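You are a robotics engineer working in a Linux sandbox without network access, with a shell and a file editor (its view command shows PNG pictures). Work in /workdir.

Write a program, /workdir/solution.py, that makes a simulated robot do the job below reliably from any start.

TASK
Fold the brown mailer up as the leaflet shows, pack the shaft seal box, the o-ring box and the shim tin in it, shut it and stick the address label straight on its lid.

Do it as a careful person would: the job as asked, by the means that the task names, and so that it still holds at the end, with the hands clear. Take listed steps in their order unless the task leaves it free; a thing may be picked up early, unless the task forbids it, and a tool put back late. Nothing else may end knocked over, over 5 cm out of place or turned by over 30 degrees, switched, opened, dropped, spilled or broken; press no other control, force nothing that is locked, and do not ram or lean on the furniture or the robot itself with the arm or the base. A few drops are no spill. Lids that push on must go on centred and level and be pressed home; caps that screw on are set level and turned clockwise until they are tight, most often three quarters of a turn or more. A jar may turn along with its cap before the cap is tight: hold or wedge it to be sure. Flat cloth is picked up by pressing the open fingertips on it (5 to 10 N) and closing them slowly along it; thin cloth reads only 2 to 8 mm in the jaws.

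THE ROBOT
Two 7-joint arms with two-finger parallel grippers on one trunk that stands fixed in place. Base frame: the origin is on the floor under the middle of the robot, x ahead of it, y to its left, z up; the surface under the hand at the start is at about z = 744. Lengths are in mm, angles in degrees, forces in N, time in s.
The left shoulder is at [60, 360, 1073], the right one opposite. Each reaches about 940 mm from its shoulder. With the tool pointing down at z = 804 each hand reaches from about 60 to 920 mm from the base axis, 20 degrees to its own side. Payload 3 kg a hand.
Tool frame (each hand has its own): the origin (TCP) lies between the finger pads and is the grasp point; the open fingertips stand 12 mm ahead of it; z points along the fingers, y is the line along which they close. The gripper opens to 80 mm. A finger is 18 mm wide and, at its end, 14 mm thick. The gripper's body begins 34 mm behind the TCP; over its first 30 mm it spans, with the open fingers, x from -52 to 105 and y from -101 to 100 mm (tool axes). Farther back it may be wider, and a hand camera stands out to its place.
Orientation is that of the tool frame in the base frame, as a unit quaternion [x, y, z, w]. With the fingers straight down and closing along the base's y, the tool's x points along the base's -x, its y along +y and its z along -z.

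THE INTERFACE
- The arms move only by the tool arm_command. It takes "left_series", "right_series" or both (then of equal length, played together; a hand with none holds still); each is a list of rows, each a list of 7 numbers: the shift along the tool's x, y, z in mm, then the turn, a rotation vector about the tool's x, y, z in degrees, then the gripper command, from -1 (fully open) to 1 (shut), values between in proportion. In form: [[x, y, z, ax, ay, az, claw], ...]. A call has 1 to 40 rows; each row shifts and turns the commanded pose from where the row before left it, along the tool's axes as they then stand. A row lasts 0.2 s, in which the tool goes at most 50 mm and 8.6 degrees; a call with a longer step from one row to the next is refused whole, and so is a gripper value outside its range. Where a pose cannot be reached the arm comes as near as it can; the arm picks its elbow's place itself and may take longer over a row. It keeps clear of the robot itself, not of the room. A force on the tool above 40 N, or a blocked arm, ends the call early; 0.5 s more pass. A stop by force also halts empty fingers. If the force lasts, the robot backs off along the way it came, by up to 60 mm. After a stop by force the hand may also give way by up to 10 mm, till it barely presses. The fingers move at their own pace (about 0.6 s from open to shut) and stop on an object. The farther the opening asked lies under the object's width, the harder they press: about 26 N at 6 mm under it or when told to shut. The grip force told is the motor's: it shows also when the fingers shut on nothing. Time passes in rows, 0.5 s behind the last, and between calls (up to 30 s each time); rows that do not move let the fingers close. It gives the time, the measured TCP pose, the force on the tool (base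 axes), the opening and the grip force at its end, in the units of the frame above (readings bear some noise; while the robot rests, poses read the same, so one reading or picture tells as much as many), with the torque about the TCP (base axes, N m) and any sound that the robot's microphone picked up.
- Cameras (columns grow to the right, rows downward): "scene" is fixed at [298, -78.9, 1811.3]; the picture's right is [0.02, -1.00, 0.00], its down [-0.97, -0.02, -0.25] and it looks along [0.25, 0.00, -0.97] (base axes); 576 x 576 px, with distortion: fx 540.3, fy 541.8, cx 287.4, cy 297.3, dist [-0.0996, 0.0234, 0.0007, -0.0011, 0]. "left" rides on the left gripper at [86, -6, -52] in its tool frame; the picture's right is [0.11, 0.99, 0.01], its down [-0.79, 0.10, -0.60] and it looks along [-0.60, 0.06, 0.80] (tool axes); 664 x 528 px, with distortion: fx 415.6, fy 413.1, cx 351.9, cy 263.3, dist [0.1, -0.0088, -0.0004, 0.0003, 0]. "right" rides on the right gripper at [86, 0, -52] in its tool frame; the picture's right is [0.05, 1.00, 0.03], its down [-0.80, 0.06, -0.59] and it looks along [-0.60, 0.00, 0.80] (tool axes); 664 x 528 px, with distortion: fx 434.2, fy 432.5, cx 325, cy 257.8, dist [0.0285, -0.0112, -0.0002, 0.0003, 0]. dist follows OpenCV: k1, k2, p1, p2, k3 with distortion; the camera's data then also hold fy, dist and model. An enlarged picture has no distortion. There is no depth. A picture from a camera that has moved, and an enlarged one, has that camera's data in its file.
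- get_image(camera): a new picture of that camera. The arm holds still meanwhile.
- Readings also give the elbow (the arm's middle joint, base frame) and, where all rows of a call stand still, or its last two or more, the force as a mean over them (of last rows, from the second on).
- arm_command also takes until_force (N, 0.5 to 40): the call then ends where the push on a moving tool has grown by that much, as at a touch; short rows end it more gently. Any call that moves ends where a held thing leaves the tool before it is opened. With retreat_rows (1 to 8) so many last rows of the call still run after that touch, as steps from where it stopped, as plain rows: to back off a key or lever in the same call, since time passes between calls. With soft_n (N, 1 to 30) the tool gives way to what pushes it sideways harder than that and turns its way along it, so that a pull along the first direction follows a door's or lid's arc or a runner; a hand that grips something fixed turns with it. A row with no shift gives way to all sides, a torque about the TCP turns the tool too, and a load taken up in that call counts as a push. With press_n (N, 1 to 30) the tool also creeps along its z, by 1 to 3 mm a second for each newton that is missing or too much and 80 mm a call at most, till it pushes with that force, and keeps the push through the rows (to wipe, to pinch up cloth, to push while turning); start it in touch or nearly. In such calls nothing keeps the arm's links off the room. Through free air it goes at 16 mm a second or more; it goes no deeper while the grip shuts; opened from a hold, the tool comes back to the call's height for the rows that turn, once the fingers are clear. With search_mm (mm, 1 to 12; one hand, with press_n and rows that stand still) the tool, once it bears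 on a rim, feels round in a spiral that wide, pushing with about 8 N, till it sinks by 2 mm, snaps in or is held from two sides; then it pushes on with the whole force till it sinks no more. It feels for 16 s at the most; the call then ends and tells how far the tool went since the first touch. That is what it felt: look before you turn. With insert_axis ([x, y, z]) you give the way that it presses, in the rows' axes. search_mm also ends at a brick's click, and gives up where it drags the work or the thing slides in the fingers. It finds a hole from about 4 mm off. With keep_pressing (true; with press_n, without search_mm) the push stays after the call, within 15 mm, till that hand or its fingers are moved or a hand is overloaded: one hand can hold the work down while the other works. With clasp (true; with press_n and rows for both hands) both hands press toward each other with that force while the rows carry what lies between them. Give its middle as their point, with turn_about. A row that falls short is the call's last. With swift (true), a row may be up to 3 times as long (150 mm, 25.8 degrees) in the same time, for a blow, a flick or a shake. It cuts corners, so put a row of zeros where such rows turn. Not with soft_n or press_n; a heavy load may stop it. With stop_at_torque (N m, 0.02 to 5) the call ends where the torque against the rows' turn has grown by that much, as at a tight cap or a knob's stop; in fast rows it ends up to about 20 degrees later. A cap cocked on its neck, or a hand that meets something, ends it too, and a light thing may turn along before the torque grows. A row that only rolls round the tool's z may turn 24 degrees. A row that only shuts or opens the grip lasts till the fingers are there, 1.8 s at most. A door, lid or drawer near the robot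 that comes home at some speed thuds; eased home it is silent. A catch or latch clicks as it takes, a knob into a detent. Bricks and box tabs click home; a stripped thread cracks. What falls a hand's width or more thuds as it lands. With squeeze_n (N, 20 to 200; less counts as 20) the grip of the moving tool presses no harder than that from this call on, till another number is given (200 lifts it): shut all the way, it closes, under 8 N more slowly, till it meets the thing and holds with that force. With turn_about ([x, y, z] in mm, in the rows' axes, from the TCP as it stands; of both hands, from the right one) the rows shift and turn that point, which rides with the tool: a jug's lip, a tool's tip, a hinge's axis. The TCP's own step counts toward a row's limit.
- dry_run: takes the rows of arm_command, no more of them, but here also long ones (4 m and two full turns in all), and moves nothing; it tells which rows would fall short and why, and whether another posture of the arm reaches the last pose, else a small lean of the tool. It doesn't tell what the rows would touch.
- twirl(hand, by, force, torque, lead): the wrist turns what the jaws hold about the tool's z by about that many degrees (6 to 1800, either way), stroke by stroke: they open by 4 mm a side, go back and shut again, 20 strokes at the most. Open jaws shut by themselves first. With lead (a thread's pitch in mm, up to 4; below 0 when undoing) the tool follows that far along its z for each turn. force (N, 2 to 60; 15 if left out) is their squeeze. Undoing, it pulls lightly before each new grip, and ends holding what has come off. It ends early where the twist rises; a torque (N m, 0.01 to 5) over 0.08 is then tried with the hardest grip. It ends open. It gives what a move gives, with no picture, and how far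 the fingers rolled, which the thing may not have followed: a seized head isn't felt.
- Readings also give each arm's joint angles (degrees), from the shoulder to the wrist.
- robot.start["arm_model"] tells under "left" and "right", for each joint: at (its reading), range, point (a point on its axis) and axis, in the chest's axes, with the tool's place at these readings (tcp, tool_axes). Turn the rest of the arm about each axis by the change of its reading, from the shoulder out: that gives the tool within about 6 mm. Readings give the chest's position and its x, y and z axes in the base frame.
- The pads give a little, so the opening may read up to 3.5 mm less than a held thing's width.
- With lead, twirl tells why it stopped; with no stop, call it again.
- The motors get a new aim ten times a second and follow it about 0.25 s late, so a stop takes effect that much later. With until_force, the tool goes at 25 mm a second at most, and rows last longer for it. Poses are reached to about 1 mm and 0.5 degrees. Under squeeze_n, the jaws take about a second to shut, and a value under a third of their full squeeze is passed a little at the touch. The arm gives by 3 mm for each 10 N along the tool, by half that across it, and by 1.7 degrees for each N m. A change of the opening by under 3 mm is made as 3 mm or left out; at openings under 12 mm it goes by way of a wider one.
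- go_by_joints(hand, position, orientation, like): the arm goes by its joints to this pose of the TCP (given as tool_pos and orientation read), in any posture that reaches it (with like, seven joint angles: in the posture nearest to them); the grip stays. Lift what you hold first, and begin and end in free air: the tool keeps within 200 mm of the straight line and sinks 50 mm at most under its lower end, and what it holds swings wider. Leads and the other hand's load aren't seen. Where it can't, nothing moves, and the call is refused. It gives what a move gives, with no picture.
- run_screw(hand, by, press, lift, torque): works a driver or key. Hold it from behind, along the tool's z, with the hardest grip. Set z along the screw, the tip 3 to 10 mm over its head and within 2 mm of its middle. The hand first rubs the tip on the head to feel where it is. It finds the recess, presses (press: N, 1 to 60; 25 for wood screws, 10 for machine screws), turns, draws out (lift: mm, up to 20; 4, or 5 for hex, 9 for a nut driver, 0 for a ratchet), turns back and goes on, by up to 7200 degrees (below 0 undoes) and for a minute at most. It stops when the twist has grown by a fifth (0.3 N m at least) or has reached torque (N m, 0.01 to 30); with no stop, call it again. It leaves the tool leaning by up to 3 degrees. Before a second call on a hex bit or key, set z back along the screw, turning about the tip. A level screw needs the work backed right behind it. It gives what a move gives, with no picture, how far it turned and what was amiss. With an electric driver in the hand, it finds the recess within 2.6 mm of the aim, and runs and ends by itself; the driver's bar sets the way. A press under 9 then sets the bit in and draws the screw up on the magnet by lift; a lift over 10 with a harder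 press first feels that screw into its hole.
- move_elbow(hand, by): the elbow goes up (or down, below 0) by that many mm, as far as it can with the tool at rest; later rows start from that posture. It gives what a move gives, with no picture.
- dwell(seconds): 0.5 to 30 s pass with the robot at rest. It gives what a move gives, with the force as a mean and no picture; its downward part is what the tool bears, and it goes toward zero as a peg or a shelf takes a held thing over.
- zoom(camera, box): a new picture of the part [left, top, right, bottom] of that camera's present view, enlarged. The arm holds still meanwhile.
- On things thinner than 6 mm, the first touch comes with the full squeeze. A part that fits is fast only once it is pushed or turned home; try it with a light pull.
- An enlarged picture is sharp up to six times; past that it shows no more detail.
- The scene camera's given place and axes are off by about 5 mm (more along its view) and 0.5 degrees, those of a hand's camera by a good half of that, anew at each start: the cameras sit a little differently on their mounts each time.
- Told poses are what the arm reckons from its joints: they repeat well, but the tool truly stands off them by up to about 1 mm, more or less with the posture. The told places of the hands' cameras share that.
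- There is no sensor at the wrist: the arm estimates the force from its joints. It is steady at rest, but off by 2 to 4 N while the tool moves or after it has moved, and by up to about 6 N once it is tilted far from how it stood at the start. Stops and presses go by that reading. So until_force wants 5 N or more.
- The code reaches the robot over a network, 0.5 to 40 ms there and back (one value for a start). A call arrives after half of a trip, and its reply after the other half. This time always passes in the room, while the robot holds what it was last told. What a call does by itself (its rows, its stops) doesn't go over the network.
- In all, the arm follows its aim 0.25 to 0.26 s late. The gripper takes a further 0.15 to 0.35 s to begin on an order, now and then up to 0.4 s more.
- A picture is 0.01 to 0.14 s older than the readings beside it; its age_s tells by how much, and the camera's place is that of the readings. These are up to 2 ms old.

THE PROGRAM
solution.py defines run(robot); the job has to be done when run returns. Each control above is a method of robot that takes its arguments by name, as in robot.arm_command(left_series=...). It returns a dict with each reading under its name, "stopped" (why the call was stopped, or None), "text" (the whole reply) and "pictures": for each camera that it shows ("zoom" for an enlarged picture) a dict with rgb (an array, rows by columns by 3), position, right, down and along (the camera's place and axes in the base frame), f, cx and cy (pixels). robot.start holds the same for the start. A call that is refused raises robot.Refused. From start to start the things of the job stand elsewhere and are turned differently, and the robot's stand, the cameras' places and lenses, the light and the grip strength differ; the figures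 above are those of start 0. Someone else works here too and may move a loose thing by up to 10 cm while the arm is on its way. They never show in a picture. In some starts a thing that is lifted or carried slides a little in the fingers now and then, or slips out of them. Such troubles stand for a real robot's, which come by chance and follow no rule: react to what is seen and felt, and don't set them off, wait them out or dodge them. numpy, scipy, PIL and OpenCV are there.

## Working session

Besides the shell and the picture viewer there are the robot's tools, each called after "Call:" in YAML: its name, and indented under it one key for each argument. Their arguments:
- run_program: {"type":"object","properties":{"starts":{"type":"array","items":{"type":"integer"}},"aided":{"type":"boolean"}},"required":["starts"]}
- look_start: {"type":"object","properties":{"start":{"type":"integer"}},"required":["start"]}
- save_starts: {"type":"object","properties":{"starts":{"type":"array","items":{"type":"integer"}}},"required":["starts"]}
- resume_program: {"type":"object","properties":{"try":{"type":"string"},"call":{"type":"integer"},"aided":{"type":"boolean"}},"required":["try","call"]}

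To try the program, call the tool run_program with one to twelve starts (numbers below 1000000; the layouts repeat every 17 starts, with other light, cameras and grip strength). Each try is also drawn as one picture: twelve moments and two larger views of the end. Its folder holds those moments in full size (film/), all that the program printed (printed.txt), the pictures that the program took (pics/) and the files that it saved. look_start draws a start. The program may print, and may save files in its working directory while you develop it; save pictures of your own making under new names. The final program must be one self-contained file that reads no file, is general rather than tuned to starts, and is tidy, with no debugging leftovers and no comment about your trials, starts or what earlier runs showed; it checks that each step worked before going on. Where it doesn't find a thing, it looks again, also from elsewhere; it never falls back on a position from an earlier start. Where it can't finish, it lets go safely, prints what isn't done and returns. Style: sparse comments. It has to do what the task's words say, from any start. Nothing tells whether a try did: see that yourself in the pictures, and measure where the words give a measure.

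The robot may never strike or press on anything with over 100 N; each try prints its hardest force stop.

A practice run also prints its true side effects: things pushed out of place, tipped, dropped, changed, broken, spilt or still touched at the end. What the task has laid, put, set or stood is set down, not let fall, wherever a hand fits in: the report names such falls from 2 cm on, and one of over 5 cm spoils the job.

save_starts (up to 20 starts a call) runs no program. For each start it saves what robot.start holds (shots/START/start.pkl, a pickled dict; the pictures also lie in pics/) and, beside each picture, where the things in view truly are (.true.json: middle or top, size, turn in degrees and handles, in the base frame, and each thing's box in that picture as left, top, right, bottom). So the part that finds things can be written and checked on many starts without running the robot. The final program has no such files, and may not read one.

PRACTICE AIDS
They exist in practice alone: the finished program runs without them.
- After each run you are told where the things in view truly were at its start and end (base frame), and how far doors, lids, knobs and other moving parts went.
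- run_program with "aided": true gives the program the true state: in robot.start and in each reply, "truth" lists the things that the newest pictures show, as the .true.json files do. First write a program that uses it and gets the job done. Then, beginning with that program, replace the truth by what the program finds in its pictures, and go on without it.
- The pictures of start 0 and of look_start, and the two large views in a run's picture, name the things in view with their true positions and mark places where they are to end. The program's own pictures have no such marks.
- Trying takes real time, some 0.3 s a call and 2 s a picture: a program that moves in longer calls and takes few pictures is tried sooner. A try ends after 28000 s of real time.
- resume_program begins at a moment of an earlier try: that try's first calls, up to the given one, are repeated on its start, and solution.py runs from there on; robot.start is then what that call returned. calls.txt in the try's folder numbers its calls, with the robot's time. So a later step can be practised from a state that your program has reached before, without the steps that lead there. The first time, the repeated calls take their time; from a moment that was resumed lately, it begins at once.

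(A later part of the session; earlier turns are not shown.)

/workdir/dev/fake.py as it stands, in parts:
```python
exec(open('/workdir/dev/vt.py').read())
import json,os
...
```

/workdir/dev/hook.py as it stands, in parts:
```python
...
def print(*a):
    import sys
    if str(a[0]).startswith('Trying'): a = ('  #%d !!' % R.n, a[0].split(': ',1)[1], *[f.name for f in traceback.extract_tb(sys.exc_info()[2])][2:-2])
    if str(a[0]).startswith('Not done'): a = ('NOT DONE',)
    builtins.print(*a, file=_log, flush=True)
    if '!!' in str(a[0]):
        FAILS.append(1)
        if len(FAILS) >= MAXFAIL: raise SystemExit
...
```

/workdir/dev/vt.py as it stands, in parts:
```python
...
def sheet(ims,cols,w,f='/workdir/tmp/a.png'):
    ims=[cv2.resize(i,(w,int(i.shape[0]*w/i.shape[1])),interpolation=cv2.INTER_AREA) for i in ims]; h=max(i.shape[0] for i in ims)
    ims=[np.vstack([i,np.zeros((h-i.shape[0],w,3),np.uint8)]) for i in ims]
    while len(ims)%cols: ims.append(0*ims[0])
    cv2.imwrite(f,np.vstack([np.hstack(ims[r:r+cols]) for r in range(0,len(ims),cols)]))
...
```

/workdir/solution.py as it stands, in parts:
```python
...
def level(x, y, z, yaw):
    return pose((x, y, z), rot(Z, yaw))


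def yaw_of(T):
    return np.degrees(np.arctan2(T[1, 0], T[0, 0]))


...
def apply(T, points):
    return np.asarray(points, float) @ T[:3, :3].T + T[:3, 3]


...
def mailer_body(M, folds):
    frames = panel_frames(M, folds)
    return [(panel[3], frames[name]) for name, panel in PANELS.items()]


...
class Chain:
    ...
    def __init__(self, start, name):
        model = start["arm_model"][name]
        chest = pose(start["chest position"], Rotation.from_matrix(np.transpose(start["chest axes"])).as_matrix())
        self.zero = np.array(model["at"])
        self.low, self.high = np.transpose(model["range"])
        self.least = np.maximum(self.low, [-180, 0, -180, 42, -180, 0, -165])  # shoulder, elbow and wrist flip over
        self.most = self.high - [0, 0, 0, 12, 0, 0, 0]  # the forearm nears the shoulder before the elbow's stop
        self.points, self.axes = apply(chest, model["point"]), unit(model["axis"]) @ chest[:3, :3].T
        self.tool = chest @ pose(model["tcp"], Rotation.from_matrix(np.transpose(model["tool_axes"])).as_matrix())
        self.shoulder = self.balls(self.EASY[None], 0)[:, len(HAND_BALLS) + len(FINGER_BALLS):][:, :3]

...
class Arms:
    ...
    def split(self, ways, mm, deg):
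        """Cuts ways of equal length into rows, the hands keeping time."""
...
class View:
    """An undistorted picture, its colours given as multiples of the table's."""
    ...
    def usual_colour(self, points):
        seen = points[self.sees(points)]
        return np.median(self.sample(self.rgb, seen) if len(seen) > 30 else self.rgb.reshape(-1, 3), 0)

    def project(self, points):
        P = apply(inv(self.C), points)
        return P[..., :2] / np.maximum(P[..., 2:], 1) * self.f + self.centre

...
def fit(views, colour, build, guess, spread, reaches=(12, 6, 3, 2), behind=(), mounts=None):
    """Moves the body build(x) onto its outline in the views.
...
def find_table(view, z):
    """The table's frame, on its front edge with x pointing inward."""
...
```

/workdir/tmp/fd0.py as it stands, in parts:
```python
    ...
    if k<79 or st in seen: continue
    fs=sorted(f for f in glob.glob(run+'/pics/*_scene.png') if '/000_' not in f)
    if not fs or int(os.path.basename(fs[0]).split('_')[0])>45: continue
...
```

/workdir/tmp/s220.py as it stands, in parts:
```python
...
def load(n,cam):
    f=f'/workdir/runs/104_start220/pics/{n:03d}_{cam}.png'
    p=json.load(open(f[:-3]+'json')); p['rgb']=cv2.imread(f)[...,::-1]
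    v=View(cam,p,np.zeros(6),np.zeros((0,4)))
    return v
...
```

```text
truly, parts that move: brown mailer right lid wing turns from 90 (shut) to 0 (open) degrees: 0 at the start, 0 to 153.9 on the way, 90.5 at the end; brown mailer tuck flap turns from 90 (shut) to 0 (open) degrees: -0 at the start, -0.3 to 133.2 on the way, 88.3 at the end; brown mailer lid turns from 90 (shut) to 0 (open) degrees: -0 at the start, -115.4 to 91.5 on the way, 91.2 at the end; brown mailer right back ear turns from 90 (shut) to 0 (open) degrees: 0 at the start, -28.4 to 151.2 on the way, 89.5 at the end; brown mailer left front ear turns from 90 (shut) to 0 (open) degrees: -0 at the start, -0 to 152.1 on the way, 89.5 at the end; brown mailer back wall turns from 90 (shut) to 0 (open) degrees: -0 at the start, -0.1 to 148.3 on the way, 91.1 at the end; brown mailer left wall top turns from 90 (shut) to 0 (open) degrees: 0 at the start, -0.2 to 98.3 on the way, 83.7 at the end; brown mailer left outer wall turns from 90 (shut) to 0 (open) degrees: -0 at the start, -0 to 90.4 on the way, 89.6 at the end
Trying to pack the o-ring box: the o-ring box is not gripped

start 4050: the program ran to its end; ended at 1008 s after 670 calls; force stops 0; side effects: none; picture: runs/106_start4050/film.png
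truly, at the start (base frame, mm): brown mailer middle [380.0, -17.0, 735.0], turned -104.0 degrees; shaft seal box middle [433.0, 348.0, 743.0], turned 133.0 degrees; brown mailer inside top [384.0, -18.0, 737.0], turned -104.0 degrees; o-ring box middle [620.0, 299.0, 742.0], turned 139.0 degrees; shim tin middle [624.0, 193.0, 743.0], turned 170.0 degrees; address label middle [527.0, -319.0, 809.0], turned -120.0 degrees; brown mailer lid middle [554.0, -60.0, 735.0], turned to -0.0 degrees (shut 90.0, open 0.0); brown mailer right lid wing middle [529.0, -162.0, 735.0], turned to 0.0 degrees (shut 90.0, open 0.0); brown mailer back wall middle [468.0, -39.0, 735.0], turned to -0.0 degrees (shut 90.0, open 0.0); brown mailer right back ear middle [438.0, -151.0, 735.0], turned to 0.0 degrees (shut 90.0, open 0.0); brown mailer tuck flap middle [637.0, -81.0, 735.0], turned to -0.0 degrees (shut 90.0, open 0.0); brown mailer left lid wing middle [580.0, 42.0, 735.0], turned to 0.0 degrees (shut 90.0, open 0.0); brown mailer right outer wall middle [350.0, -138.0, 735.0], turned to -0.0 degrees (shut 90.0, open 0.0); brown mailer left back ear middle [494.0, 74.0, 735.0], turned to 0.0 degrees (shut 90.0, open 0.0); brown mailer left inner wall middle [427.0, 172.0, 735.0], turned to 0.0 degrees (shut 90.0, open 0.0); brown mailer right wall top middle [341.0, -172.0, 735.0], turned to 0.0 degrees (shut 90.0, open 0.0)
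truly, at the end (base frame, mm): brown mailer middle [497.0, -53.0, 735.0], turned -106.0 degrees; address label middle [492.0, -74.0, 798.0], turned -105.0 degrees; label feeder middle [562.0, -339.0, 771.0], turned -120.0 degrees; brown mailer left wall top middle [522.0, 34.0, 799.0], turned to 84.1 degrees (shut 90.0, open 0.0); brown mailer right wall top middle [473.0, -140.0, 799.0], turned to 81.2 degrees (shut 90.0, open 0.0); brown mailer left outer wall middle [523.0, 37.0, 767.0], turned to 89.6 degrees (shut 90.0, open 0.0); brown mailer left lid wing middle [520.0, 26.0, 773.0], turned to 89.4 degrees (shut 90.0, open 0.0); brown mailer left inner wall middle [521.0, 30.0, 768.0], turned to 95.2 degrees (shut 90.0, open 0.0); brown mailer right outer wall middle [472.0, -143.0, 767.0], turned to 89.6 degrees (shut 90.0, open 0.0); brown mailer right lid wing middle [475.0, -132.0, 773.0], turned to 91.3 degrees (shut 90.0, open 0.0); brown mailer right inner wall middle [474.0, -136.0, 768.0], turned to 98.0 degrees (shut 90.0, open 0.0); brown mailer lid middle [497.0, -53.0, 796.0], turned to 91.1 degrees (shut 90.0, open 0.0); brown mailer front wall middle [440.0, -37.0, 766.0], turned to 89.2 degrees (shut 90.0, open 0.0); brown mailer tuck flap middle [443.0, -38.0, 766.0], turned to 88.5 degrees (shut 90.0, open 0.0); brown mailer back wall middle [553.0, -69.0, 767.0], turned to 91.2 degrees (shut 90.0, open 0.0)
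truly, parts that move: brown mailer lid turns from 90 (shut) to 0 (open) degrees: -0 at the start, -116.4 to 91.5 on the way, 91.1 at the end; brown mailer right lid wing turns from 90 (shut) to 0 (open) degrees: 0 at the start, 0 to 155.5 on the way, 91.3 at the end; brown mailer back wall turns from 90 (shut) to 0 (open) degrees: -0 at the start, -0.1 to 150.2 on the way, 91.2 at the end; brown mailer right back ear turns from 90 (shut) to 0 (open) degrees: 0 at the start, -35.9 to 152 on the way, 89.5 at the end; brown mailer tuck flap turns from 90 (shut) to 0 (open) degrees: -0 at the start, -0.4 to 133.2 on the way, 88.5 at the end; brown mailer left lid wing turns from 90 (shut) to 0 (open) degrees: 0 at the start, -0.3 to 153.5 on the way, 89.4 at the end; brown mailer right outer wall turns from 90 (shut) to 0 (open) degrees: -0 at the start, -3 to 90.4 on the way, 89.6 at the end; brown mailer left back ear turns from 90 (shut) to 0 (open) degrees: 0 at the start, -35.9 to 154.4 on the way, 89.5 at the end

start 4051: the program ran to its end; ended at 979 s after 650 calls; force stops 0; side effects: none; picture: runs/106_start4051/film.png
truly, at the start (base frame, mm): brown mailer middle [452.0, -5.0, 744.0], turned -112.0 degrees; shaft seal box middle [406.0, 226.0, 751.0], turned -11.0 degrees; brown mailer inside top [456.0, -6.0, 745.0], turned -112.0 degrees; o-ring box middle [679.0, 152.0, 751.0], turned -105.0 degrees; shim tin middle [357.0, 166.0, 751.0], turned 19.0 degrees; address label middle [581.0, -270.0, 817.0], turned -96.0 degrees; label feeder middle [621.0, -275.0, 780.0], turned -96.0 degrees; brown mailer left inner wall middle [526.0, 175.0, 744.0], turned to 0.0 degrees (shut 90.0, open 0.0); brown mailer right lid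 wing middle [579.0, -170.0, 744.0], turned to 0.0 degrees (shut 90.0, open 0.0); brown mailer right back ear middle [491.0, -146.0, 744.0], turned to 0.0 degrees (shut 90.0, open 0.0); brown mailer left wall top middle [513.0, 143.0, 744.0], turned to 0.0 degrees (shut 90.0, open 0.0); brown mailer left outer wall middle [500.0, 111.0, 744.0], turned to -0.0 degrees (shut 90.0, open 0.0); brown mailer left back ear middle [579.0, 69.0, 744.0], turned to 0.0 degrees (shut 90.0, open 0.0); brown mailer right wall top middle [392.0, -153.0, 744.0], turned to 0.0 degrees (shut 90.0, open 0.0); brown mailer right inner wall middle [379.0, -184.0, 744.0], turned to 0.0 degrees (shut 90.0, open 0.0); brown mailer lid middle [618.0, -73.0, 744.0], turned to -0.0 degrees (shut 90.0, open 0.0)
truly, at the end (base frame, mm): brown mailer middle [529.0, 12.0, 744.0], turned -105.0 degrees; address label middle [523.0, -6.0, 806.0], turned -106.0 degrees; label feeder middle [622.0, -275.0, 780.0], turned -96.0 degrees; brown mailer left wall top middle [553.0, 99.0, 807.0], turned to 83.0 degrees (shut 90.0, open 0.0); brown mailer right wall top middle [505.0, -74.0, 807.0], turned to 79.1 degrees (shut 90.0, open 0.0); brown mailer left outer wall middle [554.0, 103.0, 776.0], turned to 89.6 degrees (shut 90.0, open 0.0); brown mailer left lid wing middle [551.0, 92.0, 781.0], turned to 89.1 degrees (shut 90.0, open 0.0); brown mailer left inner wall middle [552.0, 96.0, 777.0], turned to 96.3 degrees (shut 90.0, open 0.0); brown mailer right outer wall middle [504.0, -78.0, 776.0], turned to 89.7 degrees (shut 90.0, open 0.0); brown mailer right lid wing middle [507.0, -67.0, 781.0], turned to 89.1 degrees (shut 90.0, open 0.0); brown mailer right inner wall middle [506.0,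 -71.0, 777.0], turned to 100.1 degrees (shut 90.0, open 0.0); brown mailer lid middle [529.0, 12.0, 804.0], turned to 91.3 degrees (shut 90.0, open 0.0); brown mailer front wall middle [472.0, 28.0, 775.0], turned to 89.4 degrees (shut 90.0, open 0.0); brown mailer tuck flap middle [474.0, 28.0, 774.0], turned to 88.3 degrees (shut 90.0, open 0.0); brown mailer back wall middle [585.0, -3.0, 775.0], turned to 91.0 degrees (shut 90.0, open 0.0)
truly, parts that move: brown mailer left inner wall turns from 90 (shut) to 0 (open) degrees: 0 at the start, 0 to 108.9 on the way, 96.3 at the end; brown mailer right lid wing turns from 90 (shut) to 0 (open) degrees: 0 at the start, 0 to 151.2 on the way, 89.1 at the end; brown mailer right back ear turns from 90 (shut) to 0 (open) degrees: 0 at the start, -29.9 to 148.9 on the way, 89.5 at the end; brown mailer left wall top turns from 90 (shut) to 0 (open) degrees: 0 at the start, -0.2 to 98.7 on the way, 83 at the end; brown mailer left outer wall turns from 90 (shut) to 0 (open) degrees: -0 at the start, -0 to 90.1 on the way, 89.6 at the end; brown mailer left back ear turns from 90 (shut) to 0 (open) degrees: 0 at the start, -29.9 to 151.4 on the way, 89.5 at the end; brown mailer right wall top turns from 90 (shut) to 0 (open) degrees: 0 at the start, 0 to 91.4 on the way, 79.1 at the end; brown mailer right inner wall turns from 90 (shut) to 0 (open) degrees: 0 at the start, 0 to 109.6 on the way, 100.1 at the end

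start 4052: the program ran to its end; ended at 990 s after 651 calls; force stops 0; side effects: none; picture: runs/106_start4052/film.png
truly, at the start (base frame, mm): brown mailer middle [525.0, -54.0, 751.0], turned -77.0 degrees; shaft seal box middle [713.0, 213.0, 759.0], turned -62.0 degrees; brown mailer inside top [529.0, -53.0, 753.0], turned -77.0 degrees; o-ring box middle [592.0, 296.0, 758.0], turned 131.0 degrees; shim tin middle [374.0, 261.0, 758.0], turned -72.0 degrees; address label middle [678.0, -276.0, 825.0], turned -94.0 degrees; brown mailer right outer wall middle [554.0, -175.0, 751.0], turned to -0.0 degrees (shut 90.0, open 0.0); brown mailer right wall top middle [562.0, -209.0, 751.0], turned to 0.0 degrees (shut 90.0, open 0.0); brown mailer right front ear middle [465.0, -187.0, 751.0], turned to -0.0 degrees (shut 90.0, open 0.0); brown mailer right inner wall middle [570.0, -243.0, 751.0], turned to 0.0 degrees (shut 90.0, open 0.0); brown mailer right back ear middle [639.0, -147.0, 751.0], turned to 0.0 degrees (shut 90.0, open 0.0); brown mailer front wall middle [437.0, -74.0, 751.0], turned to 0.0 degrees (shut 90.0, open 0.0); brown mailer back wall middle [614.0, -33.0, 751.0], turned to -0.0 degrees (shut 90.0, open 0.0); label feeder middle [718.0, -279.0, 787.0], turned -94.0 degrees; brown mailer left inner wall middle [481.0, 135.0, 751.0], turned to 0.0 degrees (shut 90.0, open 0.0); brown mailer right lid wing middle [725.0, -115.0, 751.0], turned to 0.0 degrees (shut 90.0, open 0.0)
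truly, at the end (base frame, mm): brown mailer middle [528.0, 40.0, 751.0], turned -106.0 degrees; address label middle [521.0, 22.0, 813.0], turned -105.0 degrees; brown mailer left wall top middle [553.0, 127.0, 815.0], turned to 82.3 degrees (shut 90.0, open 0.0); brown mailer right wall top middle [503.0, -47.0, 815.0], turned to 80.6 degrees (shut 90.0, open 0.0); brown mailer left outer wall middle [554.0, 130.0, 783.0], turned to 89.6 degrees (shut 90.0, open 0.0); brown mailer left lid wing middle [551.0, 119.0, 788.0], turned to 89.1 degrees (shut 90.0, open 0.0); brown mailer left inner wall middle [552.0, 123.0, 784.0], turned to 97.0 degrees (shut 90.0, open 0.0); label feeder middle [718.0, -279.0, 787.0], turned -94.0 degrees; brown mailer right outer wall middle [502.0, -50.0, 783.0], turned to 89.6 degrees (shut 90.0, open 0.0); brown mailer right lid wing middle [506.0, -39.0, 788.0], turned to 89.1 degrees (shut 90.0, open 0.0); brown mailer right inner wall middle [504.0, -43.0, 784.0], turned to 98.6 degrees (shut 90.0, open 0.0); brown mailer right front ear middle [471.0, -38.0, 782.0], turned to 89.5 degrees (shut 90.0, open 0.0); brown mailer lid middle [528.0, 40.0, 812.0], turned to 91.2 degrees (shut 90.0, open 0.0); brown mailer front wall middle [471.0, 56.0, 782.0], turned to 89.2 degrees (shut 90.0, open 0.0); brown mailer tuck flap middle [474.0, 56.0, 781.0], turned to 88.4 degrees (shut 90.0, open 0.0); brown mailer back wall middle [584.0, 24.0, 783.0], turned to 91.1 degrees (shut 90.0, open 0.0)
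truly, parts that move: brown mailer right outer wall turns from 90 (shut) to 0 (open) degrees: -0 at the start, -0.2 to 90.4 on the way, 89.6 at the end; brown mailer right wall top turns from 90 (shut) to 0 (open) degrees: 0 at the start, 0 to 93.5 on the way, 80.6 at the end; brown mailer right front ear turns from 90 (shut) to 0 (open) degrees: -0 at the start, -0 to 152.6 on the way, 89.5 at the end; brown mailer right inner wall turns from 90 (shut) to 0 (open) degrees: 0 at the start, 0 to 109.4 on the way, 98.6 at the end; brown mailer right back ear turns from 90 (shut) to 0 (open) degrees: 0 at the start, -33.9 to 148.9 on the way, 89.5 at the end; brown mailer front wall turns from 90 (shut) to 0 (open) degrees: 0 at the start, 0 to 127.5 on the way, 89.2 at the end; brown mailer back wall turns from 90 (shut) to 0 (open) degrees: -0 at the start, -0 to 149.7 on the way, 91.1 at the end; brown mailer left inner wall turns from 90 (shut) to 0 (open) degrees: 0 at the start, 0 to 109.5 on the way, 97 at the end

start 510001: the program ran to its end; ended at 1210 s after 790 calls; force stops 4, the hardest at 54 N; side effects: none; picture: runs/106_start510001/film.png
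truly, at the start (base frame, mm): brown mailer middle [491.0, 109.0, 738.0], turned -174.0 degrees; shaft seal box middle [460.0, 314.0, 746.0], turned 170.0 degrees; brown mailer inside top [492.0, 105.0, 740.0], turned -174.0 degrees; o-ring box middle [638.0, 330.0, 746.0], turned -61.0 degrees; shim tin middle [386.0, 312.0, 746.0], turned -145.0 degrees; address label middle [342.0, -312.0, 812.0], turned -103.0 degrees; brown mailer left lid wing middle [615.0, -59.0, 738.0], turned to 0.0 degrees (shut 90.0, open 0.0); mailer leaflet middle [875.0, -53.0, 870.0], turned -98.0 degrees; brown mailer left back ear middle [616.0, 33.0, 738.0], turned to 0.0 degrees (shut 90.0, open 0.0); brown mailer lid middle [511.0, -70.0, 738.0], turned to -0.0 degrees (shut 90.0, open 0.0); brown mailer back wall middle [501.0, 19.0, 738.0], turned to -0.0 degrees (shut 90.0, open 0.0); brown mailer left wall top middle [650.0, 126.0, 738.0], turned to 0.0 degrees (shut 90.0, open 0.0); brown mailer left outer wall middle [615.0, 122.0, 738.0], turned to -0.0 degrees (shut 90.0, open 0.0); brown mailer tuck flap middle [520.0, -154.0, 738.0], turned to -0.0 degrees (shut 90.0, open 0.0); brown mailer left inner wall middle [684.0, 130.0, 738.0], turned to 0.0 degrees (shut 90.0, open 0.0); brown mailer front wall middle [481.0, 198.0, 738.0], turned to 0.0 degrees (shut 90.0, open 0.0)
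truly, at the end (base frame, mm): brown mailer middle [466.0, 12.0, 738.0], turned -121.0 degrees; address label middle [456.0, -7.0, 801.0], turned -121.0 degrees; label feeder middle [382.0, -321.0, 774.0], turned -103.0 degrees; brown mailer left wall top middle [512.0, 89.0, 802.0], turned to 84.8 degrees (shut 90.0, open 0.0); brown mailer left front ear middle [484.0, 106.0, 769.0], turned to 89.5 degrees (shut 90.0, open 0.0); brown mailer left outer wall middle [514.0, 92.0, 770.0], turned to 89.6 degrees (shut 90.0, open 0.0); brown mailer left lid wing middle [508.0, 81.0, 776.0], turned to 91.2 degrees (shut 90.0, open 0.0); brown mailer left inner wall middle [510.0, 86.0, 771.0], turned to 94.5 degrees (shut 90.0, open 0.0); brown mailer right wall top middle [420.0, -66.0, 802.0], turned to 80.6 degrees (shut 90.0, open 0.0); brown mailer right outer wall middle [418.0, -69.0, 770.0], turned to 89.6 degrees (shut 90.0, open 0.0); brown mailer lid middle [466.0, 11.0, 799.0], turned to 91.1 degrees (shut 90.0, open 0.0); brown mailer right lid wing middle [424.0, -59.0, 776.0], turned to 89.2 degrees (shut 90.0, open 0.0); brown mailer right inner wall middle [422.0, -63.0, 772.0], turned to 98.7 degrees (shut 90.0, open 0.0); brown mailer front wall middle [415.0, 42.0, 770.0], turned to 89.2 degrees (shut 90.0, open 0.0); brown mailer tuck flap middle [417.0, 40.0, 769.0], turned to 88.5 degrees (shut 90.0, open 0.0); brown mailer back wall middle [516.0, -18.0, 770.0], turned to 91.2 degrees (shut 90.0, open 0.0)
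truly, parts that move: brown mailer left lid wing turns from 90 (shut) to 0 (open) degrees: 0 at the start, -0.3 to 156.3 on the way, 91.2 at the end; brown mailer left back ear turns from 90 (shut) to 0 (open) degrees: 0 at the start, -31.5 to 151.6 on the way, 89.5 at the end; brown mailer lid turns from 90 (shut) to 0 (open) degrees: -0 at the start, -116 to 91.2 on the way, 91.1 at the end; brown mailer back wall turns from 90 (shut) to 0 (open) degrees: -0 at the start, -0.1 to 149.1 on the way, 91.2 at the end; brown mailer left wall top turns from 90 (shut) to 0 (open) degrees: 0 at the start, -0.1 to 98.7 on the way, 84.8 at the end; brown mailer left outer wall turns from 90 (shut) to 0 (open) degrees: -0 at the start, -0 to 90.2 on the way, 89.6 at the end; brown mailer tuck flap turns from 90 (shut) to 0 (open) degrees: -0 at the start, -0 to 133.3 on the way, 88.5 at the end; brown mailer left inner wall turns from 90 (shut) to 0 (open) degrees: 0 at the start, 0 to 109.7 on the way, 94.5 at the end
Trying to raise the front wall: the o-ring box slipped out
Trying to fold and lock the right side: an arm is blocked
While packing, the shim tin slipped out
Trying to pack the shim tin: the shim tin is not in the mailer

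start 510003: the program ran to its end; ended at 323 s after 197 calls; force stops 0; side effects: none; picture: runs/106_start510003/film.png
truly, at the start (base frame, mm): brown mailer middle [557.0, -10.0, 749.0], turned 43.0 degrees; shaft seal box middle [350.0, 300.0, 757.0], turned 125.0 degrees; brown mailer inside top [555.0, -7.0, 751.0], turned 43.0 degrees; o-ring box middle [479.0, 342.0, 757.0], turned 1.0 degrees; shim tin middle [562.0, 287.0, 757.0], turned 91.0 degrees; address label middle [513.0, -346.0, 823.0], turned -117.0 degrees; brown mailer right lid wing middle [513.0, 194.0, 749.0], turned to 0.0 degrees (shut 90.0, open 0.0); mailer leaflet middle [840.0, -211.0, 881.0], turned -95.0 degrees; brown mailer front wall middle [619.0, -76.0, 749.0], turned to 0.0 degrees (shut 90.0, open 0.0); brown mailer tuck flap middle [378.0, 184.0, 749.0], turned to -0.0 degrees (shut 90.0, open 0.0); brown mailer right back ear middle [582.0, 134.0, 749.0], turned to 0.0 degrees (shut 90.0, open 0.0); brown mailer left front ear middle [533.0, -154.0, 749.0], turned to -0.0 degrees (shut 90.0, open 0.0); brown mailer lid middle [436.0, 122.0, 749.0], turned to -0.0 degrees (shut 90.0, open 0.0); label feeder middle [549.0, -364.0, 785.0], turned -117.0 degrees; brown mailer right front ear middle [703.0, 3.0, 749.0], turned to -0.0 degrees (shut 90.0, open 0.0); brown mailer left outer wall middle [466.0, -95.0, 749.0], turned to -0.0 degrees (shut 90.0, open 0.0)
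truly, at the end (base frame, mm): brown mailer middle [349.0, -17.0, 749.0], turned -80.0 degrees; shaft seal box middle [419.0, 499.0, 757.0], turned 124.0 degrees; brown mailer inside top [353.0, -17.0, 751.0], turned -80.0 degrees; o-ring box middle [721.0, 560.0, 757.0], turned 1.0 degrees; shim tin middle [619.0, 521.0, 757.0], turned 91.0 degrees; address label middle [513.0, -346.0, 823.0], turned -117.0 degrees; label feeder middle [549.0, -364.0, 785.0], turned -117.0 degrees; brown mailer right inner wall middle [384.0, -208.0, 749.0], turned to -0.0 degrees (shut 90.0, open 0.0); brown mailer right wall top middle [378.0, -174.0, 749.0], turned to 0.0 degrees (shut 90.0, open 0.0); brown mailer left lid wing middle [507.0, 119.0, 749.0], turned to 0.0 degrees (shut 90.0, open 0.0); brown mailer left back ear middle [416.0, 113.0, 749.0], turned to 0.0 degrees (shut 90.0, open 0.0); brown mailer left inner wall middle [314.0, 174.0, 749.0], turned to -0.0 degrees (shut 90.0, open 0.0); brown mailer right outer wall middle [371.0, -140.0, 749.0], turned to -0.0 degrees (shut 90.0, open 0.0); brown mailer right back ear middle [457.0, -115.0, 749.0], turned to 0.0 degrees (shut 90.0, open 0.0); brown mailer left wall top middle [320.0, 140.0, 749.0], turned to -0.0 degrees (shut 90.0, open 0.0); brown mailer left outer wall middle [326.0, 106.0, 749.0], turned to 0.0 degrees (shut 90.0, open 0.0)
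truly, parts that move: brown mailer right lid wing turns from 90 (shut) to 0 (open) degrees: 0 at the start, 0 to 0 on the way, 0 at the end; brown mailer front wall turns from 90 (shut) to 0 (open) degrees: 0 at the start, 0 to 0 on the way, -0 at the end; brown mailer tuck flap turns from 90 (shut) to 0 (open) degrees: -0 at the start, -0 to -0 on the way, 0 at the end; brown mailer right back ear turns from 90 (shut) to 0 (open) degrees: 0 at the start, 0 to 0 on the way, 0 at the end; brown mailer left front ear turns from 90 (shut) to 0 (open) degrees: -0 at the start, -0 to -0 on the way, 0 at the end; brown mailer lid turns from 90 (shut) to 0 (open) degrees: -0 at the start, -0 to -0 on the way, 0 at the end; brown mailer right front ear turns from 90 (shut) to 0 (open) degrees: -0 at the start, -0 to 0.1 on the way, 0 at the end; brown mailer left outer wall turns from 90 (shut) to 0 (open) degrees: -0 at the start, -0 to -0 on the way, 0 at the end
Trying to raise the front wall: the shaft seal box slipped out
Trying to raise the front wall: there is no way to slide the blank
Trying to raise the front wall: there is no way to slide the blank
Trying to raise the front wall: there is no way to slide the blank
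Not done: raise the front wall; raise the back wall; fold and lock the right side; fold and lock the left side; crease the tuck flap; crease the left wing; crease the right wing; pack the shaft seal box; pack the o-ring box; pack the shim tin; shut the lid; lay the label on the lid; press label and lid down

start 510004: the program ran to its end; ended at 1008 s after 660 calls; force stops 2, the hardest at 40 N; side effects: none; picture: runs/106_start510004/film.png
truly, at the start (base frame, mm): brown mailer middle [380.0, -17.0, 735.0], turned -104.0 degrees; shaft seal box middle [433.0, 347.0, 743.0], turned 133.0 degrees; brown mailer inside top [384.0, -18.0, 737.0], turned -104.0 degrees; o-ring box middle [620.0, 299.0, 742.0], turned 139.0 degrees; shim tin middle [624.0, 193.0, 743.0], turned 170.0 degrees; address label middle [526.0, -319.0, 809.0], turned -120.0 degrees; brown mailer right lid wing middle [529.0, -163.0, 735.0], turned to 0.0 degrees (shut 90.0, open 0.0); brown mailer right back ear middle [438.0, -151.0, 735.0], turned to 0.0 degrees (shut 90.0, open 0.0); brown mailer lid middle [554.0, -60.0, 735.0], turned to -0.0 degrees (shut 90.0, open 0.0); brown mailer back wall middle [468.0, -39.0, 735.0], turned to -0.0 degrees (shut 90.0, open 0.0); brown mailer tuck flap middle [637.0, -81.0, 735.0], turned to -0.0 degrees (shut 90.0, open 0.0); brown mailer right outer wall middle [350.0, -138.0, 735.0], turned to -0.0 degrees (shut 90.0, open 0.0); brown mailer right wall top middle [341.0, -172.0, 735.0], turned to 0.0 degrees (shut 90.0, open 0.0); brown mailer left lid wing middle [580.0, 42.0, 735.0], turned to 0.0 degrees (shut 90.0, open 0.0); label feeder middle [562.0, -340.0, 771.0], turned -120.0 degrees; brown mailer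 right inner wall middle [333.0, -205.0, 735.0], turned to 0.0 degrees (shut 90.0, open 0.0)
truly, at the end (base frame, mm): brown mailer middle [497.0, -54.0, 735.0], turned -106.0 degrees; address label middle [491.0, -72.0, 798.0], turned -106.0 degrees; label feeder middle [562.0, -340.0, 771.0], turned -120.0 degrees; brown mailer left wall top middle [523.0, 33.0, 799.0], turned to 82.5 degrees (shut 90.0, open 0.0); brown mailer right wall top middle [472.0, -140.0, 799.0], turned to 81.1 degrees (shut 90.0, open 0.0); brown mailer left outer wall middle [524.0, 36.0, 767.0], turned to 89.6 degrees (shut 90.0, open 0.0); brown mailer left lid wing middle [521.0, 25.0, 773.0], turned to 89.9 degrees (shut 90.0, open 0.0); brown mailer left inner wall middle [522.0, 29.0, 768.0], turned to 96.8 degrees (shut 90.0, open 0.0); brown mailer right outer wall middle [471.0, -144.0, 767.0], turned to 89.6 degrees (shut 90.0, open 0.0); brown mailer right lid wing middle [475.0, -133.0, 773.0], turned to 89.1 degrees (shut 90.0, open 0.0); brown mailer right inner wall middle [473.0, -137.0, 768.0], turned to 98.1 degrees (shut 90.0, open 0.0); brown mailer lid middle [498.0, -54.0, 796.0], turned to 91.3 degrees (shut 90.0, open 0.0); brown mailer front wall middle [440.0, -37.0, 766.0], turned to 89.4 degrees (shut 90.0, open 0.0); brown mailer tuck flap middle [443.0, -38.0, 766.0], turned to 88.3 degrees (shut 90.0, open 0.0); brown mailer back wall middle [553.0, -70.0, 767.0], turned to 91.0 degrees (shut 90.0, open 0.0)
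truly, parts that move: brown mailer right lid wing turns from 90 (shut) to 0 (open) degrees: 0 at the start, 0 to 145 on the way, 89.1 at the end; brown mailer right back ear turns from 90 (shut) to 0 (open) degrees: 0 at the start, -37.1 to 149.3 on the way, 89.5 at the end; brown mailer lid turns from 90 (shut) to 0 (open) degrees: -0 at the start, -115.6 to 91.5 on the way, 91.3 at the end; brown mailer back wall turns from 90 (shut) to 0 (open) degrees: -0 at the start, -0 to 150.5 on the way, 91 at the end; brown mailer tuck flap turns from 90 (shut) to 0 (open) degrees: -0 at the start, -0.5 to 133 on the way, 88.3 at the end; brown mailer right outer wall turns from 90 (shut) to 0 (open) degrees: -0 at the start, -0 to 90.4 on the way, 89.6 at the end; brown mailer right wall top turns from 90 (shut) to 0 (open) degrees: 0 at the start, -0.2 to 96.9 on the way, 81.1 at the end; brown mailer left lid wing turns from 90 (shut) to 0 (open) degrees: 0 at the start, -0.5 to 156.3 on the way, 89.9 at the end
Trying to raise the back wall: the o-ring box is not gripped

start 510005: the program ran to its end; ended at 1009 s after 674 calls; force stops 2, the hardest at 47 N; side effects: none; picture: runs/106_start510005/film.png
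truly, at the start (base frame, mm): brown mailer middle [452.0, -5.0, 744.0], turned -112.0 degrees; shaft seal box middle [406.0, 226.0, 751.0], turned -11.0 degrees; brown mailer inside top [456.0, -6.0, 745.0], turned -112.0 degrees; o-ring box middle [679.0, 152.0, 751.0], turned -105.0 degrees; shim tin middle [357.0, 166.0, 751.0], turned 19.0 degrees; address label middle [581.0, -270.0, 817.0], turned -96.0 degrees; brown mailer right back ear middle [491.0, -146.0, 744.0], turned to 0.0 degrees (shut 90.0, open 0.0); label feeder middle [621.0, -275.0, 780.0], turned -96.0 degrees; brown mailer right wall top middle [392.0, -153.0, 744.0], turned to 0.0 degrees (shut 90.0, open 0.0); brown mailer right inner wall middle [379.0, -184.0, 744.0], turned to 0.0 degrees (shut 90.0, open 0.0); brown mailer right outer wall middle [405.0, -120.0, 744.0], turned to -0.0 degrees (shut 90.0, open 0.0); brown mailer right lid wing middle [579.0, -170.0, 744.0], turned to 0.0 degrees (shut 90.0, open 0.0); brown mailer back wall middle [536.0, -39.0, 744.0], turned to -0.0 degrees (shut 90.0, open 0.0); brown mailer lid middle [618.0, -73.0, 744.0], turned to -0.0 degrees (shut 90.0, open 0.0); brown mailer right front ear middle [326.0, -78.0, 744.0], turned to -0.0 degrees (shut 90.0, open 0.0); brown mailer left inner wall middle [526.0, 175.0, 744.0], turned to 0.0 degrees (shut 90.0, open 0.0)
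truly, at the end (base frame, mm): brown mailer middle [527.0, 9.0, 744.0], turned -106.0 degrees; address label middle [522.0, -11.0, 806.0], turned -106.0 degrees; label feeder middle [621.0, -275.0, 780.0], turned -96.0 degrees; brown mailer left wall top middle [552.0, 96.0, 807.0], turned to 81.3 degrees (shut 90.0, open 0.0); brown mailer right wall top middle [502.0, -78.0, 807.0], turned to 79.3 degrees (shut 90.0, open 0.0); brown mailer left front ear middle [520.0, 105.0, 774.0], turned to 89.5 degrees (shut 90.0, open 0.0); brown mailer left outer wall middle [553.0, 99.0, 776.0], turned to 89.6 degrees (shut 90.0, open 0.0); brown mailer left lid wing middle [551.0, 88.0, 781.0], turned to 89.2 degrees (shut 90.0, open 0.0); brown mailer left inner wall middle [551.0, 92.0, 777.0], turned to 98.0 degrees (shut 90.0, open 0.0); brown mailer right outer wall middle [501.0, -81.0, 776.0], turned to 89.7 degrees (shut 90.0, open 0.0); brown mailer right lid wing middle [505.0, -70.0, 781.0], turned to 89.1 degrees (shut 90.0, open 0.0); brown mailer right inner wall middle [503.0, -74.0, 777.0], turned to 99.9 degrees (shut 90.0, open 0.0); brown mailer lid middle [528.0, 9.0, 804.0], turned to 91.3 degrees (shut 90.0, open 0.0); brown mailer front wall middle [470.0, 25.0, 775.0], turned to 89.4 degrees (shut 90.0, open 0.0); brown mailer tuck flap middle [473.0, 24.0, 774.0], turned to 88.3 degrees (shut 90.0, open 0.0); brown mailer back wall middle [583.0, -7.0, 775.0], turned to 91.0 degrees (shut 90.0, open 0.0)
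truly, parts that move: brown mailer right back ear turns from 90 (shut) to 0 (open) degrees: 0 at the start, -34 to 149.8 on the way, 89.5 at the end; brown mailer right wall top turns from 90 (shut) to 0 (open) degrees: 0 at the start, 0 to 95.7 on the way, 79.3 at the end; brown mailer right inner wall turns from 90 (shut) to 0 (open) degrees: 0 at the start, 0 to 109.6 on the way, 99.9 at the end; brown mailer right outer wall turns from 90 (shut) to 0 (open) degrees: -0 at the start, -0 to 90.4 on the way, 89.7 at the end; brown mailer right lid wing turns from 90 (shut) to 0 (open) degrees: 0 at the start, -0.5 to 150.5 on the way, 89.1 at the end; brown mailer back wall turns from 90 (shut) to 0 (open) degrees: -0 at the start, -0 to 149.7 on the way, 91 at the end; brown mailer lid turns from 90 (shut) to 0 (open) degrees: -0 at the start, -116.7 to 91.5 on the way, 91.3 at the end; brown mailer right front ear turns from 90 (shut) to 0 (open) degrees: -0 at the start, -0 to 153.8 on the way, 89.5 at the end
Trying to raise the front wall: the shim tin is not gripped

start 510008: the program ran to its end; ended at 951 s after 617 calls; force stops 0; side effects: none; picture: runs/106_start510008/film.png
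truly, at the start (base frame, mm): brown mailer middle [427.0, 191.0, 745.0], turned -91.0 degrees; shaft seal box middle [556.0, 434.0, 752.0], turned 62.0 degrees; brown mailer inside top [431.0, 191.0, 746.0], turned -91.0 degrees; o-ring box middle [361.0, 470.0, 751.0], turned 55.0 degrees; shim tin middle [445.0, 505.0, 752.0], turned -96.0 degrees; address label middle [456.0, -200.0, 818.0], turned -78.0 degrees; brown mailer right lid wing middle [606.0, 83.0, 745.0], turned to 0.0 degrees (shut 90.0, open 0.0); brown mailer right back ear middle [515.0, 73.0, 745.0], turned to 0.0 degrees (shut 90.0, open 0.0); brown mailer lid middle [606.0, 189.0, 745.0], turned to -0.0 degrees (shut 90.0, open 0.0); brown mailer back wall middle [517.0, 190.0, 745.0], turned to -0.0 degrees (shut 90.0, open 0.0); brown mailer tuck flap middle [691.0, 188.0, 745.0], turned to -0.0 degrees (shut 90.0, open 0.0); brown mailer right outer wall middle [425.0, 66.0, 745.0], turned to -0.0 degrees (shut 90.0, open 0.0); brown mailer right wall top middle [425.0, 31.0, 745.0], turned to 0.0 degrees (shut 90.0, open 0.0); brown mailer left lid wing middle [608.0, 294.0, 745.0], turned to 0.0 degrees (shut 90.0, open 0.0); brown mailer right inner wall middle [425.0, -4.0, 745.0], turned to 0.0 degrees (shut 90.0, open 0.0); brown mailer left back ear middle [517.0, 306.0, 745.0], turned to 0.0 degrees (shut 90.0, open 0.0)
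truly, at the end (base frame, mm): brown mailer middle [525.0, 41.0, 745.0], turned -106.0 degrees; address label middle [520.0, 21.0, 807.0], turned -106.0 degrees; label feeder middle [496.0, -192.0, 781.0], turned -78.0 degrees; brown mailer left wall top middle [549.0, 128.0, 808.0], turned to 81.3 degrees (shut 90.0, open 0.0); brown mailer right wall top middle [500.0, -46.0, 808.0], turned to 79.6 degrees (shut 90.0, open 0.0); brown mailer left front ear middle [518.0, 137.0, 775.0], turned to 89.5 degrees (shut 90.0, open 0.0); brown mailer left outer wall middle [550.0, 131.0, 776.0], turned to 89.6 degrees (shut 90.0, open 0.0); brown mailer left lid wing middle [548.0, 120.0, 782.0], turned to 89.1 degrees (shut 90.0, open 0.0); brown mailer left inner wall middle [548.0, 124.0, 778.0], turned to 98.0 degrees (shut 90.0, open 0.0); brown mailer right outer wall middle [499.0, -49.0, 776.0], turned to 89.6 degrees (shut 90.0, open 0.0); brown mailer right lid wing middle [504.0, -37.0, 782.0], turned to 93.5 degrees (shut 90.0, open 0.0); brown mailer right inner wall middle [501.0, -42.0, 778.0], turned to 99.6 degrees (shut 90.0, open 0.0); brown mailer lid middle [525.0, 41.0, 805.0], turned to 91.3 degrees (shut 90.0, open 0.0); brown mailer front wall middle [468.0, 57.0, 776.0], turned to 89.4 degrees (shut 90.0, open 0.0); brown mailer tuck flap middle [471.0, 56.0, 775.0], turned to 88.3 degrees (shut 90.0, open 0.0); brown mailer back wall middle [581.0, 25.0, 776.0], turned to 91.0 degrees (shut 90.0, open 0.0)
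truly, parts that move: brown mailer right lid wing turns from 90 (shut) to 0 (open) degrees: 0 at the start, 0 to 158.7 on the way, 93.5 at the end; brown mailer right back ear turns from 90 (shut) to 0 (open) degrees: 0 at the start, -30.8 to 153.1 on the way, 89.5 at the end; brown mailer lid turns from 90 (shut) to 0 (open) degrees: -0 at the start, -116.4 to 91.4 on the way, 91.3 at the end; brown mailer back wall turns from 90 (shut) to 0 (open) degrees: -0 at the start, -0 to 148.9 on the way, 91 at the end; brown mailer tuck flap turns from 90 (shut) to 0 (open) degrees: -0 at the start, -0.6 to 133.1 on the way, 88.3 at the end; brown mailer right outer wall turns from 90 (shut) to 0 (open) degrees: -0 at the start, -0 to 90.4 on the way, 89.6 at the end; brown mailer right wall top turns from 90 (shut) to 0 (open) degrees: 0 at the start, 0 to 98.2 on the way, 79.6 at the end; brown mailer left lid wing turns from 90 (shut) to 0 (open) degrees: 0 at the start, -0.2 to 149.8 on the way, 89.1 at the end

start 510015: the program ran to its end; ended at 914 s after 604 calls; force stops 2, the hardest at 40 N; side effects: none; picture: runs/106_start510015/film.png
truly, at the start (base frame, mm): brown mailer middle [474.0, 74.0, 745.0], turned -68.0 degrees; shaft seal box middle [616.0, 368.0, 752.0], turned 80.0 degrees; brown mailer inside top [478.0, 76.0, 746.0], turned -68.0 degrees; o-ring box middle [500.0, 524.0, 752.0], turned 4.0 degrees; shim tin middle [378.0, 438.0, 752.0], turned 157.0 degrees; address label middle [635.0, -177.0, 819.0], turned -94.0 degrees; brown mailer right outer wall middle [522.0, -41.0, 745.0], turned to -0.0 degrees (shut 90.0, open 0.0); brown mailer right front ear middle [436.0, -67.0, 745.0], turned to -0.0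 degrees (shut 90.0, open 0.0); brown mailer right wall top middle [535.0, -73.0, 745.0], turned to 0.0 degrees (shut 90.0, open 0.0); brown mailer right inner wall middle [548.0, -105.0, 745.0], turned to 0.0 degrees (shut 90.0, open 0.0); brown mailer front wall middle [391.0, 40.0, 745.0], turned to 0.0 degrees (shut 90.0, open 0.0); brown mailer right back ear middle [601.0, 1.0, 745.0], turned to 0.0 degrees (shut 90.0, open 0.0); brown mailer back wall middle [558.0, 109.0, 745.0], turned to -0.0 degrees (shut 90.0, open 0.0); label feeder middle [676.0, -180.0, 781.0], turned -94.0 degrees; brown mailer right lid wing middle [681.0, 46.0, 745.0], turned to 0.0 degrees (shut 90.0, open 0.0); brown mailer left inner wall middle [400.0, 254.0, 745.0], turned to 0.0 degrees (shut 90.0, open 0.0)
truly, at the end (base frame, mm): brown mailer middle [527.0, 39.0, 745.0], turned -105.0 degrees; address label middle [521.0, 22.0, 807.0], turned -105.0 degrees; brown mailer left wall top middle [551.0, 127.0, 808.0], turned to 87.6 degrees (shut 90.0, open 0.0); brown mailer right wall top middle [504.0, -48.0, 809.0], turned to 80.3 degrees (shut 90.0, open 0.0); label feeder middle [676.0, -180.0, 781.0], turned -94.0 degrees; brown mailer left outer wall middle [552.0, 130.0, 777.0], turned to 89.6 degrees (shut 90.0, open 0.0); brown mailer left lid wing middle [550.0, 119.0, 782.0], turned to 89.1 degrees (shut 90.0, open 0.0); brown mailer left inner wall middle [550.0, 123.0, 777.0], turned to 91.8 degrees (shut 90.0, open 0.0); brown mailer right outer wall middle [503.0, -51.0, 777.0], turned to 89.6 degrees (shut 90.0, open 0.0); brown mailer right lid wing middle [507.0, -39.0, 782.0], turned to 92.5 degrees (shut 90.0, open 0.0); brown mailer right inner wall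 middle [505.0, -44.0, 778.0], turned to 98.9 degrees (shut 90.0, open 0.0); brown mailer right front ear middle [472.0, -39.0, 775.0], turned to 89.5 degrees (shut 90.0, open 0.0); brown mailer lid middle [528.0, 39.0, 806.0], turned to 91.3 degrees (shut 90.0, open 0.0); brown mailer front wall middle [470.0, 55.0, 776.0], turned to 89.4 degrees (shut 90.0, open 0.0); brown mailer tuck flap middle [473.0, 54.0, 775.0], turned to 88.3 degrees (shut 90.0, open 0.0); brown mailer back wall middle [584.0, 24.0, 777.0], turned to 91.0 degrees (shut 90.0, open 0.0)
truly, parts that move: brown mailer right outer wall turns from 90 (shut) to 0 (open) degrees: -0 at the start, -1.2 to 90.4 on the way, 89.6 at the end; brown mailer right front ear turns from 90 (shut) to 0 (open) degrees: -0 at the start, -0 to 151.9 on the way, 89.5 at the end; brown mailer right wall top turns from 90 (shut) to 0 (open) degrees: 0 at the start, -0.2 to 98.5 on the way, 80.3 at the end; brown mailer right inner wall turns from 90 (shut) to 0 (open) degrees: 0 at the start, 0 to 105.6 on the way, 98.9 at the end; brown mailer front wall turns from 90 (shut) to 0 (open) degrees: 0 at the start, 0 to 127.7 on the way, 89.4 at the end; brown mailer right back ear turns from 90 (shut) to 0 (open) degrees: 0 at the start, -36.4 to 151 on the way, 89.5 at the end; brown mailer back wall turns from 90 (shut) to 0 (open) degrees: -0 at the start, -0 to 150.3 on the way, 91 at the end; brown mailer right lid wing turns from 90 (shut) to 0 (open) degrees: 0 at the start, 0 to 157.5 on the way, 92.5 at the end
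Trying to pack the shaft seal box: the shaft seal box is not gripped
```

```bash
cd /workdir && cp solution.py tmp/final_106.py; ls runs/106_start510003/pics/*.png | xargs -n1 basename | tr '\n' ' '; cat > tmp/s3.py <<'EOF'
exec(open('/workdir/dev/vt.py').read())
for run in sorted(glob.glob('/workdir/runs/10[2-6]_*')):
    if int(run.split('start')[1])%17!=3: continue
    f=sorted(f for f in glob.glob(run+'/pics/*_scene.png') if '/000_' not in f)[0]
    p=json.load(open(f[:-3]+'json')); p['rgb']=cv2.imread(f)[...,::-1]
    v=View('scene',p,np.zeros(6),np.zeros((0,4))); z=747.7
    v.rgb/=v.usual_colour(np.array([(x, y, z) for x in range(440, 740, 12) for y in range(400, 600, 12)]))
    M=level(557,-10,749,43)
    x,share,_=fit([v],brownness,lambda x:mailer_body(M,{}),np.zeros(6),np.repeat([6,.5],3),(20,10,4,2,2),mounts=lambda x:{'scene':x})
    t=find_table(v,z); print(os.path.basename(run),np.round(p['position']),'%.2f'%share,t[:3,3],yaw_of(t))
    if '510003' in run:
        im=np.clip(v.rgb*130,0,255).astype(np.uint8)[...,::-1].copy()
        for y in range(-500,700,15):
            u=v.project(apply(t,np.array([0,y,0.]))); cv2.circle(im,(int(u[0]),int(u[1])),1,(0,0,255),-1)
        last=sorted(glob.glob(run+'/pics/*_zoom.png'))[-1]
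        sheet([im,cv2.imread(last)],2,600)
EOF
OMP_NUM_THREADS=1 python3 tmp/s3.py
```

```text
000_left.png 000_right.png 000_scene.png 016_scene.png 022_zoom.png 023_left.png 024_right.png 029_left.png 032_left.png 035_left.png 041_right.png 044_right.png 047_right.png 062_left.png 070_left.png 083_left.png 098_left.png 110_zoom.png 111_left.png 112_right.png 119_left.png 122_left.png 141_zoom.png 142_left.png 143_right.png 156_zoom.png 157_left.png 158_right.png 159_scene.png 169_zoom.png 170_left.png 171_right.png 184_zoom.png 185_left.png 186_right.png 187_scene.png 197_zoom.png 198_left.png 199_right.png 214_zoom.png 215_left.png 216_right.png 217_scene.png 220_zoom.png 221_left.png 222_right.png 225_zoom.png 226_left.png 227_right.png Traceback (most recent call last):
  File "/workdir/tmp/s3.py", line 10, in <module>
    t=find_table(v,z); print(os.path.basename(run),np.round(p['position']),'%.2f'%share,t[:3,3],yaw_of(t))
                             ^^
NameError: name 'os' is not defined. Did you mean: 'cs'? Or did you forget to import 'os'?
```

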